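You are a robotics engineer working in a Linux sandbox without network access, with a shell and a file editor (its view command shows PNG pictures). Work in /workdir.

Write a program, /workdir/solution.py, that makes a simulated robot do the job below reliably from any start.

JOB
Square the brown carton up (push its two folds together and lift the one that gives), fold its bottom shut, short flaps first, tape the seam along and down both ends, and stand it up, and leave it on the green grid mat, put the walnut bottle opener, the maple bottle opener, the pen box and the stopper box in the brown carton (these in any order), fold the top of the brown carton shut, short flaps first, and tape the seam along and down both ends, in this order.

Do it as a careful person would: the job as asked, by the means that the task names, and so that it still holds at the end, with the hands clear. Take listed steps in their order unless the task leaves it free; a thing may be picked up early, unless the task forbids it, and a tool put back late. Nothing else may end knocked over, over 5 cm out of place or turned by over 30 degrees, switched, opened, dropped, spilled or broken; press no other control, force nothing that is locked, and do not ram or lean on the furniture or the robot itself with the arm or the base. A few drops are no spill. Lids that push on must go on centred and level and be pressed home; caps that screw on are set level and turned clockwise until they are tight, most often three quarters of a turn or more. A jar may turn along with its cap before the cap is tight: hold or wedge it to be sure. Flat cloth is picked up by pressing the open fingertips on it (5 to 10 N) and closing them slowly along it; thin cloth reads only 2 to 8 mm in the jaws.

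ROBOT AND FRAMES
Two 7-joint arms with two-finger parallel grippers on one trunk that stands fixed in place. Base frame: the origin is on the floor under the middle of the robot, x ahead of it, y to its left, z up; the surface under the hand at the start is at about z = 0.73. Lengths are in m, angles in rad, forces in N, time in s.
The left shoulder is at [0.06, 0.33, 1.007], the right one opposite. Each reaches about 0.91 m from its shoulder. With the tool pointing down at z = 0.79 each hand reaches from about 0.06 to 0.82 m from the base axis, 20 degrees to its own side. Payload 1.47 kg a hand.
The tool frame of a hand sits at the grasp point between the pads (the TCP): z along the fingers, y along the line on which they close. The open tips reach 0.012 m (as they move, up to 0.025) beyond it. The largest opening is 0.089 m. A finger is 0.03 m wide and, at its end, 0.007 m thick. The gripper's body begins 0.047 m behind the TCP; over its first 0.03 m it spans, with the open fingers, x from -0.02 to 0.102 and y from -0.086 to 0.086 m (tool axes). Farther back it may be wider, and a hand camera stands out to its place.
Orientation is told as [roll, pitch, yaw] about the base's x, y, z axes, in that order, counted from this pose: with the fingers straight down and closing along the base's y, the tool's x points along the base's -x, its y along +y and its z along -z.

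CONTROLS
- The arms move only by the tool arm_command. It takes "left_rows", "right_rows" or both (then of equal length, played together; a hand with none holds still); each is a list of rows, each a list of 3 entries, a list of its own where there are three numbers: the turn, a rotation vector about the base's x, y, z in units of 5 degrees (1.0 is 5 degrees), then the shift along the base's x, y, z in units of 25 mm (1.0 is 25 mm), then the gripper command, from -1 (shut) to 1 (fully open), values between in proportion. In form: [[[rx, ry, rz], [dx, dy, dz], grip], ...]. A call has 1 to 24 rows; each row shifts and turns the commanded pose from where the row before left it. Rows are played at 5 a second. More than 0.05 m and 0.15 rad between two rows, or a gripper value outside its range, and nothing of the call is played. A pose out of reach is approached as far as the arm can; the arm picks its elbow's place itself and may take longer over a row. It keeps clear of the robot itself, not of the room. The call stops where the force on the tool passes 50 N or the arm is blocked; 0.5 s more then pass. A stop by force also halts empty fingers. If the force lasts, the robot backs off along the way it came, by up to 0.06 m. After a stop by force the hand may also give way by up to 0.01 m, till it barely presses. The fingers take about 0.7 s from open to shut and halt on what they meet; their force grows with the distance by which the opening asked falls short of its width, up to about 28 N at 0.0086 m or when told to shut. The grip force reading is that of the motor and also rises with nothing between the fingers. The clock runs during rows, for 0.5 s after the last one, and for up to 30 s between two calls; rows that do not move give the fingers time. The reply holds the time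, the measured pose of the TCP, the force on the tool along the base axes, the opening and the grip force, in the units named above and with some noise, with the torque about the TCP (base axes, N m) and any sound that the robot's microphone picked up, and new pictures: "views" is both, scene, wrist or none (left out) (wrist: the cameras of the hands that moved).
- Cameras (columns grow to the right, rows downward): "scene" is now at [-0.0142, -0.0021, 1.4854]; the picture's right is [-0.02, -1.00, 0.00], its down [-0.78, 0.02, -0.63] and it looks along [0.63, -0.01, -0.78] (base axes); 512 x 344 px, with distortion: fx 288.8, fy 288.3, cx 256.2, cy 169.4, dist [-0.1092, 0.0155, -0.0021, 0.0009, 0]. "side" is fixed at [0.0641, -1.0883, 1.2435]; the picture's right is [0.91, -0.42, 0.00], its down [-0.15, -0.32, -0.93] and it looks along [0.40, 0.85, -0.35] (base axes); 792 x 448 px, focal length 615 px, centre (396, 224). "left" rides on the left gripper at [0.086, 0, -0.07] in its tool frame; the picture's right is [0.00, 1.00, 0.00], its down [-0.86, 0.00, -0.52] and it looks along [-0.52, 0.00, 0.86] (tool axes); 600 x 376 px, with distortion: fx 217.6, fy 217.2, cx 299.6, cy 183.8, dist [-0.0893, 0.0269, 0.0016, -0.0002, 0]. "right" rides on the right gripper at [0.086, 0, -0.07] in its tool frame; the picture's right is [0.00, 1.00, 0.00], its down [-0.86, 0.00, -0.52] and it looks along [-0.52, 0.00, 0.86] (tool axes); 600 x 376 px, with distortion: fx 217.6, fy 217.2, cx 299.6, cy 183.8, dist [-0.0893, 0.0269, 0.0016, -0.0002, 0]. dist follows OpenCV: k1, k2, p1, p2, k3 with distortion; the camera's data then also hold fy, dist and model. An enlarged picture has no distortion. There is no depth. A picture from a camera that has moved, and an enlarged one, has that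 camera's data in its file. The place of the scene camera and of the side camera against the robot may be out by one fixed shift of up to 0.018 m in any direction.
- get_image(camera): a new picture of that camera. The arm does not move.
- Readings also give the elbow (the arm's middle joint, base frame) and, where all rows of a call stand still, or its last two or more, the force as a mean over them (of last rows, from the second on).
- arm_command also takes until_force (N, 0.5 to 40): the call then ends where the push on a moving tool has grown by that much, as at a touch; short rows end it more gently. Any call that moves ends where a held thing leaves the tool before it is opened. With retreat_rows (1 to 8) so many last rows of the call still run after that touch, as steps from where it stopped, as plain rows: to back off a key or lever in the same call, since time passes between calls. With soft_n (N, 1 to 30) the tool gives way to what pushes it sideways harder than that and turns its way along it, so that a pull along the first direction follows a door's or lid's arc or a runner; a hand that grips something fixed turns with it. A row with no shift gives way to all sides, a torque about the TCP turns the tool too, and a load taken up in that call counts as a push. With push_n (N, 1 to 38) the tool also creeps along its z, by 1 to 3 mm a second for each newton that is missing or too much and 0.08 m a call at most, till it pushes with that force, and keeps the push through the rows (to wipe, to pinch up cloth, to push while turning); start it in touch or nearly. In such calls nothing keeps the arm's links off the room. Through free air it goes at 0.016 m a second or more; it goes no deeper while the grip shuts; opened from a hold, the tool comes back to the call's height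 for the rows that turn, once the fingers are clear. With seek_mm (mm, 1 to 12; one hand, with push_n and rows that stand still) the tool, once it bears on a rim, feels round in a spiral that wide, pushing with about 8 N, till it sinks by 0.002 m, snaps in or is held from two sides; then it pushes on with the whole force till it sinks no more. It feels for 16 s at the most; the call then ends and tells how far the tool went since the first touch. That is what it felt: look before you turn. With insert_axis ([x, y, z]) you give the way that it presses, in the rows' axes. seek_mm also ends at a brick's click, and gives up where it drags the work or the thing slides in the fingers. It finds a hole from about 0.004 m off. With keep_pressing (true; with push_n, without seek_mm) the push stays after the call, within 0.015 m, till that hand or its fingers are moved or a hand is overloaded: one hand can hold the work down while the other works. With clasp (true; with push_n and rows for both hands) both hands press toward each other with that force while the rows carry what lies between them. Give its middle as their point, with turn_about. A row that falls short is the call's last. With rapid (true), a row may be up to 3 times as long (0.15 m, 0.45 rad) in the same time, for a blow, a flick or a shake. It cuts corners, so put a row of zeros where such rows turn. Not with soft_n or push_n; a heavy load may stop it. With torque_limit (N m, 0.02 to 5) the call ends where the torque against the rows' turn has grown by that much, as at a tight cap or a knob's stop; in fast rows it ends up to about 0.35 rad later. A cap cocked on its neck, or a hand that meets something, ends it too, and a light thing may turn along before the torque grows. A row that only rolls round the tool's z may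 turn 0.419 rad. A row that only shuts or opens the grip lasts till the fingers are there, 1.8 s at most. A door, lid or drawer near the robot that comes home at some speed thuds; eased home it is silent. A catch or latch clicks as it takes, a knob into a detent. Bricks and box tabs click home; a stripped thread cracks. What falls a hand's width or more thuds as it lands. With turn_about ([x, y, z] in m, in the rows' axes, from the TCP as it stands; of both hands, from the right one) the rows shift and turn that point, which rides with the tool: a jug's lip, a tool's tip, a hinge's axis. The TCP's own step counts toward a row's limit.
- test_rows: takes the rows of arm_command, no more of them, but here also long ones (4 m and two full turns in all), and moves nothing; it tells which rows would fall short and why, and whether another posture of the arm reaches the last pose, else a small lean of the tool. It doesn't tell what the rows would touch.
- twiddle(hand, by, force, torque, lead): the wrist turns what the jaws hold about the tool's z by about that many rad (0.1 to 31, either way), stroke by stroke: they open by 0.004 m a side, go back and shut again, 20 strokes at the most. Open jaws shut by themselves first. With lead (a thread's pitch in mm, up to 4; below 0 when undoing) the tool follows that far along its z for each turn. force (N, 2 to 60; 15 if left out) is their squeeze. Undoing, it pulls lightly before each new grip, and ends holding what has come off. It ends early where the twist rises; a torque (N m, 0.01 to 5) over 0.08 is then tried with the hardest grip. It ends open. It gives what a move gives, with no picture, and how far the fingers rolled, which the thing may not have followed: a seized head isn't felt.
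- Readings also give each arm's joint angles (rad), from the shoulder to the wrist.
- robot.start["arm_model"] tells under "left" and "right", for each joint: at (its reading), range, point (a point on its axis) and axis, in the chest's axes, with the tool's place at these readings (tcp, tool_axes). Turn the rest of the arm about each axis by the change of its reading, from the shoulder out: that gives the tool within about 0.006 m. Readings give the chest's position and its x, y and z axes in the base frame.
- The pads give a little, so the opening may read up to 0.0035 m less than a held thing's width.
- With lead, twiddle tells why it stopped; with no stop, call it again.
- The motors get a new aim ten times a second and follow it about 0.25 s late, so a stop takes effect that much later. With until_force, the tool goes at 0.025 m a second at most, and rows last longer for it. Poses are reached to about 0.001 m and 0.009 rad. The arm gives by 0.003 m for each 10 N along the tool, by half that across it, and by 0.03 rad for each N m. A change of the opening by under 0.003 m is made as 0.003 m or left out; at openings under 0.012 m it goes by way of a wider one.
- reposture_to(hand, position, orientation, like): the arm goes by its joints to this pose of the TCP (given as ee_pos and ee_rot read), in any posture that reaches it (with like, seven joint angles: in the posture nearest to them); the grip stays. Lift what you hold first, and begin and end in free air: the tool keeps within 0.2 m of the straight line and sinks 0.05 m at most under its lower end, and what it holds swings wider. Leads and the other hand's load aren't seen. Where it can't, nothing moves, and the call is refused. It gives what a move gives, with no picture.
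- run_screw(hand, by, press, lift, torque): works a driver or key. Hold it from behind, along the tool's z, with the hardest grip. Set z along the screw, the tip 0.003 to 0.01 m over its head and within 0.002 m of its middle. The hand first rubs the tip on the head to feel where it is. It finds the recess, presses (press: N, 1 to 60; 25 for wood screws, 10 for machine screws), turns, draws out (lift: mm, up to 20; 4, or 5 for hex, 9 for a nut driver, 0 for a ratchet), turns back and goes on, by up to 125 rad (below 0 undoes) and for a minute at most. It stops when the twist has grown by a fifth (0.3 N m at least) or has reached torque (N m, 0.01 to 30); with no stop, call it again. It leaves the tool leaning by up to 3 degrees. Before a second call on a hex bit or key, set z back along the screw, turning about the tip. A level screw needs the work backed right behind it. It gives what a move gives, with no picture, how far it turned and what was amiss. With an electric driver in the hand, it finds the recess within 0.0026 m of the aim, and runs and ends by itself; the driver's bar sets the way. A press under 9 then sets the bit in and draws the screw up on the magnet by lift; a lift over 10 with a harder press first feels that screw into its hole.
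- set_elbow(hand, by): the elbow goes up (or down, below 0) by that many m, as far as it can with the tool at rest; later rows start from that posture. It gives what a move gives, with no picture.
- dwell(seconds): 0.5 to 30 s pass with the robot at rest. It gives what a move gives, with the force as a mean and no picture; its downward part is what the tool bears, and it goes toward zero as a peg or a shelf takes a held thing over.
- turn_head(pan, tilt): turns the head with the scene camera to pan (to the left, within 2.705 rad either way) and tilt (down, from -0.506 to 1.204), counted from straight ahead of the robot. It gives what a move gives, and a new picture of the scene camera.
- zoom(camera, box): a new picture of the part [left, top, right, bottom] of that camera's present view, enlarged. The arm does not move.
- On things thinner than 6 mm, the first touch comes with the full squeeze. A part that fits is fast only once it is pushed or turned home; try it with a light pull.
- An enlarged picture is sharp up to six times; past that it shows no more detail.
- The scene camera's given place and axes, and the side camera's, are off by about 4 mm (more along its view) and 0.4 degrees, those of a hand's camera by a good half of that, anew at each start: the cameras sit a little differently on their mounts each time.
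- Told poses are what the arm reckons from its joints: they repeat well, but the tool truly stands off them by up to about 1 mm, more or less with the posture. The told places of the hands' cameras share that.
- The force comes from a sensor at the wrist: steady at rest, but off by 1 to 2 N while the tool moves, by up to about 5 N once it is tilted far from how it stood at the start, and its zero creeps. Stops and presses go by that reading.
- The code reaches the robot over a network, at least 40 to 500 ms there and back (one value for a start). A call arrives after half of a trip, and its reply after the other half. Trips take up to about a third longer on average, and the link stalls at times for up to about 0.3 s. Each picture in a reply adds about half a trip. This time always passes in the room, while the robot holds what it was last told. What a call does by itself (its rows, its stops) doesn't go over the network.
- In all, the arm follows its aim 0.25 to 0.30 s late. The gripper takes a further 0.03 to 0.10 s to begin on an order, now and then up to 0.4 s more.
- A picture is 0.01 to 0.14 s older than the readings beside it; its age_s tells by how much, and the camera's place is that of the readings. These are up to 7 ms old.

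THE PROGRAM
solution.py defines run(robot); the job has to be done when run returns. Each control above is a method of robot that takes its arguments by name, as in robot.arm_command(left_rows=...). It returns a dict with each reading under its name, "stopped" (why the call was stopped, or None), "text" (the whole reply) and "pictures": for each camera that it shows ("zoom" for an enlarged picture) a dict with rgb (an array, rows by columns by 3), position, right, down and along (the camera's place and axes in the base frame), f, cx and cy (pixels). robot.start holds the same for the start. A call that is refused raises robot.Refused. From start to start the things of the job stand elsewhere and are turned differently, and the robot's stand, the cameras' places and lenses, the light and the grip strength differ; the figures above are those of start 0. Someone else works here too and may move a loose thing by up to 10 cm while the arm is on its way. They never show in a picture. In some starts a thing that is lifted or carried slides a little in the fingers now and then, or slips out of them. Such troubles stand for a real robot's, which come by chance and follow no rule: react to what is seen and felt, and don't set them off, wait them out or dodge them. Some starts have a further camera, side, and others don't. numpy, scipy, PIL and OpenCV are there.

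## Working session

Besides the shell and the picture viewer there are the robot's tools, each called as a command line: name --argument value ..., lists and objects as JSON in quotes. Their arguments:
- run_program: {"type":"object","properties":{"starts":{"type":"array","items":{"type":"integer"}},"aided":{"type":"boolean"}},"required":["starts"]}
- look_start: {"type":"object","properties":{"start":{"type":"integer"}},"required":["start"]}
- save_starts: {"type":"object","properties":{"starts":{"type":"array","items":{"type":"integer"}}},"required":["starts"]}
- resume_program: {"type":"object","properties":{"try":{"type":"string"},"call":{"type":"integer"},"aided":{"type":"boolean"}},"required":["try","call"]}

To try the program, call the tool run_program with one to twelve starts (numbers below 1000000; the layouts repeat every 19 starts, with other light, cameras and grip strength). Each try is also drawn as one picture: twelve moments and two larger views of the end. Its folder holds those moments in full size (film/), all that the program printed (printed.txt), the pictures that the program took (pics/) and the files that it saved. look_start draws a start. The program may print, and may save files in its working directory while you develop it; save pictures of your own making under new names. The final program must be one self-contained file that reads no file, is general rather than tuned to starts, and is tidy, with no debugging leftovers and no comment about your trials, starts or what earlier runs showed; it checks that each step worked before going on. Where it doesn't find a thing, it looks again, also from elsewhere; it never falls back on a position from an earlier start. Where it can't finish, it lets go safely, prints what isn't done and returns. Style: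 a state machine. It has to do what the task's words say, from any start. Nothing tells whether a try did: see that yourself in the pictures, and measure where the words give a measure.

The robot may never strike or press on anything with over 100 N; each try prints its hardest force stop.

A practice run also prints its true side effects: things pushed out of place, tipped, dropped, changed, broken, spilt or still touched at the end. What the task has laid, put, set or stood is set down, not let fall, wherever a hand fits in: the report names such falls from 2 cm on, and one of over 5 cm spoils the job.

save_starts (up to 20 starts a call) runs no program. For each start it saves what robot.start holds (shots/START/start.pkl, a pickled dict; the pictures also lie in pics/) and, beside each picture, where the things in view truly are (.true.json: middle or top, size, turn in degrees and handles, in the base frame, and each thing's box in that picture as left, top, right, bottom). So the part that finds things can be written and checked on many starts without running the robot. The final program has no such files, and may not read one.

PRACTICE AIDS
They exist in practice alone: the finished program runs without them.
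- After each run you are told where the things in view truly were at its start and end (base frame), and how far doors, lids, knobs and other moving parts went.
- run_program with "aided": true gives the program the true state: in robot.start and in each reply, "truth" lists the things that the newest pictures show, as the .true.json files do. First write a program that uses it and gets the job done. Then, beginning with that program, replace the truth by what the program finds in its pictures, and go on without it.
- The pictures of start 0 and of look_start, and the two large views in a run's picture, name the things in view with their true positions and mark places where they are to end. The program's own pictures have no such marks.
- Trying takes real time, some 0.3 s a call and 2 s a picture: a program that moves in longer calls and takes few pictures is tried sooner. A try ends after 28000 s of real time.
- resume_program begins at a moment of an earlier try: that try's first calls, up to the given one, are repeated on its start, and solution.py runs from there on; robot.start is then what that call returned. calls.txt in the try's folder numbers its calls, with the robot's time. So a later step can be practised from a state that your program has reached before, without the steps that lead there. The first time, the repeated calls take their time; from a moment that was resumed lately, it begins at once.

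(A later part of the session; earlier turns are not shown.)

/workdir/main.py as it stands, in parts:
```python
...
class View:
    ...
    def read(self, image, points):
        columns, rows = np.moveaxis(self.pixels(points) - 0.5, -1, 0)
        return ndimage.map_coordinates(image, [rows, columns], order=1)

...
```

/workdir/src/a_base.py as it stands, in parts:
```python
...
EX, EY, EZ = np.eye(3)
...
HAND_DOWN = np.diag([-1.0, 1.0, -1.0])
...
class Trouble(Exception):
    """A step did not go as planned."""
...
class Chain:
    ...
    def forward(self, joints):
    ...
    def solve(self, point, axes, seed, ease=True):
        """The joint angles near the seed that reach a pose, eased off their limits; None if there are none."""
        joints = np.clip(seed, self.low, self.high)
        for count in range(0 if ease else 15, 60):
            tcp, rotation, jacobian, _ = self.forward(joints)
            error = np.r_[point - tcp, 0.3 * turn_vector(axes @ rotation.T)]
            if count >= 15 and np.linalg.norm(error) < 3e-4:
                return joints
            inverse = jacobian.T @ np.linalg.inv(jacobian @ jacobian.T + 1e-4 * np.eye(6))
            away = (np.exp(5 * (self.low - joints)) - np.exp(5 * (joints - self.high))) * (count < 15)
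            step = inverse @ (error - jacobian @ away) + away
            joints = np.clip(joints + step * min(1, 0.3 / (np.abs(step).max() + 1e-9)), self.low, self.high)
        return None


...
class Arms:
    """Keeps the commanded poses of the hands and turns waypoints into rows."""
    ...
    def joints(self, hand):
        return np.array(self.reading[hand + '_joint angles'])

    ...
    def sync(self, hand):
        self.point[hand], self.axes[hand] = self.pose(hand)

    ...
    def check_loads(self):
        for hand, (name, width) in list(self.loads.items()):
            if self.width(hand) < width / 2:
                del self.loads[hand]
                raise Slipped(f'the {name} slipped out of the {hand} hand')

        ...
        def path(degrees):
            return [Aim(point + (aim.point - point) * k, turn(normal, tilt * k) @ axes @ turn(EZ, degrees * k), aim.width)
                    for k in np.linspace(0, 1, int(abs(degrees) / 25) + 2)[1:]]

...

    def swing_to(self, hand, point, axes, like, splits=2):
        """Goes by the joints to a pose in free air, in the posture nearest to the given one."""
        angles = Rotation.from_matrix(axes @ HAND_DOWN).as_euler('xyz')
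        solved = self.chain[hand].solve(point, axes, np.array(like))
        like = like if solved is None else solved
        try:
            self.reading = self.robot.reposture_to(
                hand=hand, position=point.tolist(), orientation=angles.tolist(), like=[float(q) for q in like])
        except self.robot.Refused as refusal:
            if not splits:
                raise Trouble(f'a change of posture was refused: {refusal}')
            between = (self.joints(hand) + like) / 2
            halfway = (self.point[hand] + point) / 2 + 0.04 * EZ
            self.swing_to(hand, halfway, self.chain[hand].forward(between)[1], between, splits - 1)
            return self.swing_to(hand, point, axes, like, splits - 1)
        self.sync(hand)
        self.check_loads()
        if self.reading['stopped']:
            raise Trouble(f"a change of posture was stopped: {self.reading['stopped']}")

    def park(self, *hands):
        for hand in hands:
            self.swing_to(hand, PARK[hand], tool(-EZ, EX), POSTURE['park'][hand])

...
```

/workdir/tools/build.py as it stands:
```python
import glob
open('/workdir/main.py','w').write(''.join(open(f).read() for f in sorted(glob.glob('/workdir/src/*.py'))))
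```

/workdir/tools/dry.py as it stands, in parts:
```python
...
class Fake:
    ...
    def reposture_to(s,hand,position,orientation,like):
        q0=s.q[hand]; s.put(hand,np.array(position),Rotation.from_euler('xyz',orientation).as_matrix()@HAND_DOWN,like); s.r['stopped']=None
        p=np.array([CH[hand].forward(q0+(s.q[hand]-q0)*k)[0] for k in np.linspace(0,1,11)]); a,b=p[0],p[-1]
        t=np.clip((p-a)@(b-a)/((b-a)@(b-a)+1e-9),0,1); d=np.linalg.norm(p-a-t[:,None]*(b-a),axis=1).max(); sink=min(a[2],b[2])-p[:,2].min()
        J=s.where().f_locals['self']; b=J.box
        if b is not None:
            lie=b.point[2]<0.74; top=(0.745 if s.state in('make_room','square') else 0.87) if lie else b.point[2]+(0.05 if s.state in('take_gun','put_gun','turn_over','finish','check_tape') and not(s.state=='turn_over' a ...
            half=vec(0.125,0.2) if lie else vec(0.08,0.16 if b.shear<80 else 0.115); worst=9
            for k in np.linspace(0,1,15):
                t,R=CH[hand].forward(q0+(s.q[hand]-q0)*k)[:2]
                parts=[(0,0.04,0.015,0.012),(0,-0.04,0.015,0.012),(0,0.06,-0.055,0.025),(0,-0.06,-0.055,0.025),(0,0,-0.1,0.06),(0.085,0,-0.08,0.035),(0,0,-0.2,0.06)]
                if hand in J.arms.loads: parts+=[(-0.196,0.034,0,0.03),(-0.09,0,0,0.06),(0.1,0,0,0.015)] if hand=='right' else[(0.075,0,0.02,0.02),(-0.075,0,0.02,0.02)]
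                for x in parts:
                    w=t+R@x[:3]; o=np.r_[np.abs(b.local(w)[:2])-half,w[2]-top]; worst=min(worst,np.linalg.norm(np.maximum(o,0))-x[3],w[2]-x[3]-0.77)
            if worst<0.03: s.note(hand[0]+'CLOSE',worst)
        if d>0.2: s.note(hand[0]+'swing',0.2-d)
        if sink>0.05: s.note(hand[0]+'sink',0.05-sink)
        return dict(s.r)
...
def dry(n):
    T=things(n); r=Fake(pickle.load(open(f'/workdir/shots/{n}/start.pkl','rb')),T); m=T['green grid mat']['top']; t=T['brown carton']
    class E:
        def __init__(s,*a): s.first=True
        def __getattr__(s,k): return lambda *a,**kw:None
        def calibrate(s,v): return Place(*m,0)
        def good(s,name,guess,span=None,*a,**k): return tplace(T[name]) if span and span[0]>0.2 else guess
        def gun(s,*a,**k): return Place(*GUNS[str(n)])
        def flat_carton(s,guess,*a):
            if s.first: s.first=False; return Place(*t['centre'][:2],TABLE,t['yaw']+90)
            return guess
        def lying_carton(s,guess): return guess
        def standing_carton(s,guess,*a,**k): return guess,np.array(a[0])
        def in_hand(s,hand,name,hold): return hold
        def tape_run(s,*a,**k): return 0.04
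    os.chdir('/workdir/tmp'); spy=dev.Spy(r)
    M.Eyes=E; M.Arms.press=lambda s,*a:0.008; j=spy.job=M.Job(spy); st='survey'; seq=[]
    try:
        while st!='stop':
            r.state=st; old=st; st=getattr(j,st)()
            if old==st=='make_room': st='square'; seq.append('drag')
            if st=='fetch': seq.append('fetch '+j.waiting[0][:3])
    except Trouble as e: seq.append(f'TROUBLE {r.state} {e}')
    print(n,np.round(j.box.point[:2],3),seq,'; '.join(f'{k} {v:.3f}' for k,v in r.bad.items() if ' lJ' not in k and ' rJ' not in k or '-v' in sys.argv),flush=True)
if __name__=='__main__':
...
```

```bash
cd /workdir && python3 - <<'E'
p='src/a_base.py'; s=open(p).read()
i,j=s.index("    def swing_to("),s.index("    def park(")
s=s[:i]+'''    def swing_to(self, hand, point, axes, like, splits=3):
        """Goes by the joints to a pose in free air, in a posture like the given one; in parts, if it would swing wide."""
        chain, start = self.chain[hand], self.joints(hand)
        solved = chain.solve(point, axes, np.array(like))
        goal = np.array(like) if solved is None else solved
        way = np.array([chain.forward(joints)[0] for joints in np.linspace(start, goal, 9)])
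        sag = way[[0, -1], 2].min() - way[:, 2].min()
        bow = np.linalg.norm(way - np.linspace(way[0], way[-1], 9), axis=1).max()
        if not splits or solved is None or (sag < 0.025 and bow < 0.17):
            angles = Rotation.from_matrix(axes @ HAND_DOWN).as_euler('xyz')
            try:
                self.reading = self.robot.reposture_to(
                    hand=hand, position=point.tolist(), orientation=angles.tolist(), like=goal.tolist())
            except self.robot.Refused as refusal:
                if not splits:
                    raise Trouble(f'a change of posture was refused: {refusal}')
            else:
                self.sync(hand)
                self.check_loads()
                if self.reading['stopped']:
                    raise Trouble(f"a change of posture was stopped: {self.reading['stopped']}")
                return
        between = (start + goal) / 2
        self.swing_to(hand, (way[0] + point) / 2 + 0.03 * EZ, chain.forward(between)[1], between, splits - 1)
        self.swing_to(hand, point, axes, goal, splits - 1)

'''+s[j:]
open(p,'w').write(s)
p='tools/dry.py'; s=open(p).read()
s=s.replace("        q0=s.q[hand]; s.put","        s.swings=getattr(s,'swings',0)+1; q0=s.q[hand]; s.put").replace("print(n,np.round(j.box.point[:2],3),seq,","print(n,np.round(j.box.point[:2],3),r.swings,seq,").replace("if worst<0.03","if worst<0.025")
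open(p,'w').write(s)
E
python3 tools/build.py && time python3 tools/dry.py -v 2>&1 | cut -c1-400
```

```text
0 [ 0.55 -0.15] 36 [] upend:995 lsink -0.000
1 [ 0.55 -0.15] 35 [] 
2 [ 0.596 -0.192] 37 ['drag', 'fetch sto'] square:941 lreach -0.003; square:946 lreach 0.006; square:974 lreach -0.008; upend:1001 lreach 0.003; upend:1003 lreach 0.005; last_end:1167 lreach 0.006; put_gun:1188 lreach 0.004; picksto:1298 lreach 0.005; picksto:1299 lreach 0.005; picksto:1303 lreach 0.005
3 [ 0.55 -0.15] 39 ['drag'] upend:995 lsink -0.004
4 [ 0.55 -0.1 ] 37 [] upend:995 lCLOSE -0.012; upend:995 lsink -0.072
5 [ 0.55 -0.15] 35 [] 
6 [ 0.55 -0.15] 38 ['fetch sto'] 
7 [ 0.596 -0.15 ] 51 ['drag'] turn_over:1224 rreach -0.001; turn_over:1224 rCLOSE -0.061; turn_over:1224 rswing -0.017; turn_over:1224 rsink -0.154
8 [ 0.55 -0.15] 38 [] 
9 [ 0.55  -0.179] 35 ['drag'] 
10 [ 0.528 -0.1  ] 38 ['drag'] upend:995 lCLOSE -0.012; upend:995 lsink -0.087; take_gun:1127 rJ7 0.000; take_gun:1128 rJ7 0.000; put_gun:1194 rJ7 0.000; put_gun:1195 rJ7 0.000; take_gun^:1127 rJ7 0.000; take_gun^:1128 rJ7 0.000; put_gun^:1194 rJ7 0.000; put_gun^:1195 rJ7 0.000
11 [ 0.55 -0.1 ] 38 [] upend:995 lCLOSE -0.012; upend:995 lsink -0.071; picksto:1291 lreach 0.005
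12 [ 0.55 -0.17] 37 ['fetch sto'] 
13 [ 0.55 -0.15] 38 ['fetch sto'] square:941 rSTALL 0.000; upend:995 lsink -0.004
14 [ 0.55 -0.15] 36 ['drag'] 
15 [ 0.55 -0.15] 37 ['fetch sto'] 
16 [ 0.55 -0.15] 39 ['drag', 'fetch sto'] pickpen:1291 lreach 0.006
17 [ 0.55  -0.165] 34 [] square:941 rSTALL 0.000
18 [ 0.596 -0.15 ] 37 ['fetch pen'] 
real	0m36.470s
user	0m36.500s
sys	0m0.134s
```

```bash
cd /workdir && cat > tmp/q3.py <<'E'
import sys; sys.path.insert(0,'/workdir/tools')
import dry; from dry import *
orig=M.Arms.swing_to
def sw(s,hand,point,axes,like,splits=3):
    st=s.robot._r.state
    if st in sys.argv[2:]: print('  '*(3-splits),st,hand[0],point,'from',s.joints(hand),'like',np.array(like),'->',s.chain[hand].solve(point,axes,np.array(like)))
    return orig(s,hand,point,axes,like,splits)
M.Arms.swing_to=sw; np.set_printoptions(precision=2)
dry(int(sys.argv[1]))
E
python3 tmp/q3.py 10 upend | cut -c1-220; python3 tmp/q3.py 7 turn_over take_gun | cut -c1-220 | head -14
```

```text
 upend l [ 0.35 -0.01  1.01] from [-0.02 -0.26  0.07  2.19  0.47  1.23  1.46] like [-0.1   0.65  1.15  2.72  0.27 -1.26 -1.9 ] -> [-0.89  0.49  2.    2.93  0.49 -1.04 -1.88]
   upend l [0.4  0.1  1.05] from [-0.02 -0.26  0.07  2.19  0.47  1.23  1.46] like [-0.46  0.12  1.04  2.56  0.48  0.09 -0.21] -> [-0.43 -0.78  0.72  2.41  0.87  1.11 -0.39]
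   upend l [ 0.35 -0.01  1.01] from [-0.43 -0.78  0.72  2.41  0.87  1.11 -0.39] like [-0.89  0.49  2.    2.93  0.49 -1.04 -1.88] -> [-0.83  0.56  1.96  2.92  0.52 -1.07 -1.95]
     upend l [0.38 0.05 1.06] from [-0.43 -0.78  0.72  2.41  0.87  1.11 -0.39] like [-0.63 -0.11  1.34  2.67  0.7   0.02 -1.17] -> [-0.26 -0.84  0.81  2.41  0.74  0.95 -1.03]
     upend l [ 0.35 -0.01  1.01] from [-0.26 -0.84  0.81  2.41  0.74  0.95 -1.03] like [-0.83  0.56  1.96  2.92  0.52 -1.07 -1.95] -> [-0.8   0.6   1.94  2.92  0.54 -1.09 -2.  ]
       upend l [0.36 0.02 1.06] from [-0.26 -0.84  0.81  2.41  0.74  0.95 -1.03] like [-0.53 -0.12  1.38  2.66  0.64 -0.07 -1.51] -> [-0.11 -0.82  0.79  2.45  0.72  0.8  -1.45]
       upend l [ 0.35 -0.01  1.01] from [-0.11 -0.82  0.79  2.45  0.72  0.8  -1.45] like [-0.8   0.6   1.94  2.92  0.54 -1.09 -2.  ] -> [-0.78  0.62  1.94  2.91  0.56 -1.1  -2.02]
10 [ 0.53 -0.1 ] 38 ['drag'] upend:995 lCLOSE -0.012; upend:995 lsink -0.087
 take_gun r [ 0.6  -0.44  0.92] from [-0.24  0.23 -0.14  1.52  0.31  1.61 -0.66] like [-0.3  0.3  0.   1.8  0.   0.9  2.5] -> [ 0.83  0.77 -1.36  1.74  0.79  1.3   2.73]
   take_gun r [ 0.57 -0.44  1.02] from [-0.24  0.23 -0.14  1.52  0.31  1.61 -0.66] like [ 0.3   0.5  -0.75  1.63  0.55  1.46  1.04] -> [ 0.24  0.47 -0.77  1.39  0.51  1.71  1.1 ]
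   take_gun r [ 0.6  -0.44  0.92] from [ 0.24  0.47 -0.77  1.39  0.51  1.71  1.1 ] like [ 0.83  0.77 -1.36  1.74  0.79  1.3   2.73] -> [ 0.86  1.04 -1.58  1.71  1.05  1.51  2.6 ]
 take_gun r [ 0.62 -0.55  1.1 ] from [ 0.56  0.95 -1.59  1.49  0.95  1.64  2.49] like [-0.4   0.26 -0.08  2.35  0.   -1.03  0.75] -> [-0.31  0.22 -0.04  2.39  0.06 -1.04  0.68]
   take_gun r [ 0.6  -0.55  1.08] from [ 0.56  0.95 -1.59  1.49  0.95  1.64  2.49] like [ 0.13  0.58 -0.81  1.94  0.5   0.3   1.58] -> [ 1.12  0.42 -1.59  1.86  0.13  0.82  2.08]
   take_gun r [ 0.62 -0.55  1.1 ] from [ 1.12  0.42 -1.59  1.86  0.13  0.82  2.08] like [-0.31  0.22 -0.04  2.39  0.06 -1.04  0.68] -> [-0.31  0.22 -0.04  2.39  0.06 -1.04  0.68]
     take_gun r [ 0.61 -0.55  1.12] from [ 1.12  0.42 -1.59  1.86  0.13  0.82  2.08] like [ 0.4   0.32 -0.82  2.13  0.1  -0.11  1.38] -> [ 1.68  0.28 -2.08  2.19  0.13  0.18  1.33]
     take_gun r [ 0.62 -0.55  1.1 ] from [ 1.68  0.28 -2.08  2.19  0.13  0.18  1.33] like [-0.31  0.22 -0.04  2.39  0.06 -1.04  0.68] -> [-0.31  0.22 -0.04  2.39  0.06 -1.04  0.68]
       take_gun r [ 0.61 -0.55  1.14] from [ 1.68  0.28 -2.08  2.19  0.13  0.18  1.33] like [ 0.69  0.25 -1.06  2.29  0.1  -0.43  1.01] -> [ 1.77  0.2  -2.06  2.27  0.59 -0.21  0.5 ]
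       take_gun r [ 0.62 -0.55  1.1 ] from [ 1.78  0.2  -2.06  2.27  0.59 -0.21  0.5 ] like [-0.31  0.22 -0.04  2.39  0.06 -1.04  0.68] -> [-0.31  0.22 -0.05  2.39  0.06 -1.04  0.68]
 turn_over l [0.53 0.04 0.95] from [-0.15 -0.27  0.04  1.73  0.19  1.44 -0.63] like [ 0.6  0.3 -0.3  2.3  1.9  1.1 -2.5] -> [ 0.62  0.11 -0.35  2.29  1.7   0.97 -2.32]
 turn_over r [ 0.63 -0.34  0.95] from [ 0.85  1.06 -1.67  1.64  1.05  1.62  2.6 ] like [-0.6  0.9  0.4  1.4  0.6  1.5 -2.2] -> [-0.64  0.96  0.49  1.06  0.61  1.82 -2.09]
   turn_over r [ 0.61 -0.39  0.99] from [ 0.85  1.06 -1.67  1.64  1.05  1.62  2.6 ] like [ 0.1   1.01 -0.59  1.35  0.83  1.72  0.26] -> None
   turn_over r [ 0.63 -0.34  0.95] from [ 0.85  1.06 -1.67  1.64  1.05  1.62  2.6 ] like [-0.64  0.96  0.49  1.06  0.61  1.82 -2.09] -> [-0.65  0.97  0.5   1.07  0.6   1.81 -2.09]
```

```bash
cd /workdir && python3 - <<'E'
def rep(a,b,n=1):
    global s
    assert s.count(a)>=1,a
    s=s.replace(a,b)
p='src/a_base.py'; s=open(p).read()
rep("""        between = (start + goal) / 2
        self.swing_to(hand, (way[0] + point) / 2 + 0.03 * EZ, chain.forward(between)[1], between, splits - 1)
""","""        between = (start + goal) / 2
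        between += np.linalg.pinv(chain.forward(between)[2][:3]) @ ((sag + 0.03) * EZ)
        self.swing_to(hand, *chain.forward(between)[:2], between, splits - 1)
""")
rep("""            away = (np.exp(5 * (self.low - joints)) - np.exp(5 * (joints - self.high))) * (count < 15)
""","""            away = 2 * (np.clip(joints, self.low + 0.2, self.high - 0.2) - joints) * (count < 15)
""")
rep("sag < 0.025 and bow < 0.17","sag < 0.025 and bow < 0.2")
open(p,'w').write(s)
E
python3 tools/build.py && time python3 tools/dry.py -v 2>&1 | cut -c1-400;  python3 tmp/q3.py 10 upend | cut -c1-220; python3 tmp/q3.py 7 take_gun | cut -c1-220 | head -5
```

```text
0 [ 0.55 -0.15] 35 [] 
1 [ 0.55 -0.15] 34 [] 
2 [ 0.596 -0.192] 37 ['drag', 'fetch sto'] square:942 lreach -0.003; square:947 lreach 0.006; square:975 lreach -0.008; upend:1002 lreach 0.003; upend:1004 lreach 0.005; last_end:1168 lreach 0.006; put_gun:1189 lreach 0.004; picksto:1299 lreach 0.005; picksto:1300 lreach 0.005; picksto:1304 lreach 0.005
3 [ 0.55 -0.15] 38 ['drag'] 
4 [ 0.55 -0.1 ] 38 [] 
5 [ 0.55 -0.15] 34 [] 
6 [ 0.55 -0.15] 37 ['fetch sto'] 
7 [ 0.596 -0.15 ] 39 ['drag'] put_gun:1193 rSTALL 0.000; put_gun:1197 rSTALL 0.000; put_gun^:1193 rSTALL 0.000; put_gun^:1197 rSTALL 0.000
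8 [ 0.55 -0.15] 36 [] 
9 [ 0.55  -0.179] 35 ['drag'] 
10 [ 0.528 -0.1  ] 40 ['drag'] 
11 [ 0.55 -0.1 ] 39 [] picksto:1292 lreach 0.005
12 [ 0.55 -0.17] 38 ['fetch sto'] 
13 [ 0.55 -0.15] 37 ['fetch sto'] square:942 rSTALL 0.000
14 [ 0.55 -0.15] 35 ['drag'] 
15 [ 0.55 -0.15] 37 ['fetch sto'] 
16 [ 0.55 -0.15] 39 ['drag', 'fetch sto'] pickpen:1292 lreach 0.006
17 [ 0.55  -0.165] 34 [] square:942 rSTALL 0.000
18 [ 0.596 -0.15 ] 37 ['fetch pen'] 
 upend l [ 0.35 -0.01  1.01] from [-0.03 -0.26  0.08  2.19  0.47  1.23  1.46] like [-0.1   0.65  1.15  2.72  0.27 -1.26 -1.9 ] -> [-0.96  0.44  2.05  2.94  0.45 -1.02 -1.8 ]
   upend l [0.44 0.1  0.99] from [-0.03 -0.26  0.08  2.19  0.47  1.23  1.46] like [-0.44 -1.04  1.3   2.73  0.47  0.23 -0.17] -> [-0.44 -1.04  1.3   2.73  0.47  0.23 -0.17]
   upend l [ 0.35 -0.01  1.01] from [-0.44 -1.04  1.3   2.73  0.47  0.23 -0.17] like [-0.96  0.44  2.05  2.94  0.45 -1.02 -1.8 ] -> [-0.96  0.44  2.05  2.94  0.45 -1.02 -1.8 ]
     upend l [0.31 0.07 1.09] from [-0.44 -1.04  1.3   2.73  0.47  0.23 -0.17] like [-0.14 -0.58  1.4   3.13  0.72 -1.26 -0.99] -> [-0.06 -0.32  1.33  3.09  0.76 -1.43 -1.2 ]
     upend l [ 0.35 -0.01  1.01] from [-0.06 -0.32  1.33  3.09  0.76 -1.43 -1.2 ] like [-0.96  0.44  2.05  2.94  0.45 -1.02 -1.8 ] -> [-0.96  0.44  2.05  2.94  0.45 -1.02 -1.8 ]
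       upend l [0.33 0.03 1.05] from [-0.06 -0.32  1.33  3.09  0.76 -1.43 -1.2 ] like [-0.5  -0.02  1.71  3.    0.63 -1.45 -1.5 ] -> [-0.51 -0.01  1.72  3.    0.63 -1.45 -1.5 ]
       upend l [ 0.35 -0.01  1.01] from [-0.51 -0.02  1.72  3.    0.63 -1.44 -1.49] like [-0.96  0.44  2.05  2.94  0.45 -1.02 -1.8 ] -> [-0.96  0.44  2.05  2.94  0.45 -1.02 -1.8 ]
10 [ 0.53 -0.1 ] 40 ['drag'] 
 take_gun r [ 0.6  -0.44  0.92] from [-0.24  0.23 -0.14  1.52  0.31  1.61 -0.66] like [-0.3  0.3  0.   1.8  0.   0.9  2.5] -> [ 0.53  0.42 -0.85  1.78  0.35  1.1   3.  ]
 take_gun r [ 0.62 -0.55  1.1 ] from [ 0.31  0.44 -0.9   1.55  0.35  1.33  2.82] like [-0.4   0.26 -0.08  2.35  0.   -1.03  0.75] -> [-0.32  0.22 -0.03  2.39  0.06 -1.04  0.68]
   take_gun r [ 0.66 -0.63  1.04] from [ 0.31  0.44 -0.9   1.55  0.35  1.33  2.82] like [ 0.01  0.22 -0.47  1.98  0.2   0.15  1.75] -> [ 0.01  0.22 -0.47  1.98  0.2   0.15  1.75]
   take_gun r [ 0.62 -0.55  1.1 ] from [ 0.01  0.22 -0.48  1.98  0.2   0.15  1.75] like [-0.32  0.22 -0.03  2.39  0.06 -1.04  0.68] -> [-0.32  0.22 -0.03  2.39  0.06 -1.04  0.68]
 take_gun r [ 0.6  -0.44  0.92] from [-0.13  0.24 -0.27  1.51  0.34  1.62 -0.68] like [-0.3  0.3  0.   1.8  0.   0.9  2.5] -> [ 0.53  0.42 -0.85  1.78  0.35  1.1   3.  ]
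real	0m34.559s
user	0m34.626s
sys	0m0.110s
```

```bash
cd /workdir && ls && wc -l src/*.py dev.py tools/*
```

```text
__pycache__
dev.py
exp_flip.py
exp_overfold.py
exp_short.py
exp_square.py
lib.py
main.py
pics
runs
shots
solution.py
src
start0
tapelib.py
tmp
tools
    378 src/a_base.py
    105 src/b_things.py
    294 src/c_eyes.py
    594 src/d_job.py
    124 dev.py
      0 tools/__pycache__
      2 tools/build.py
     23 tools/clear.py
     26 tools/cols.py
     85 tools/dry.py
      0 tools/guns.json
     35 tools/k_cross.py
     40 tools/k_cross2.py
     27 tools/k_cross3.py
     44 tools/k_fam.py
     22 tools/k_fam2.py
     14 tools/k_fam3.py
     31 tools/k_tape.py
     58 tools/kin.py
     29 tools/layouts.py
      4 tools/lg
     17 tools/mont.py
     59 tools/plan.py
      2 tools/py
     15 tools/rect.py
     21 tools/rv.py
     39 tools/v0.py
     17 tools/vv.py
      9 tools/warm.py
   2114 totalwc: tools/__pycache__: Is a directory
```

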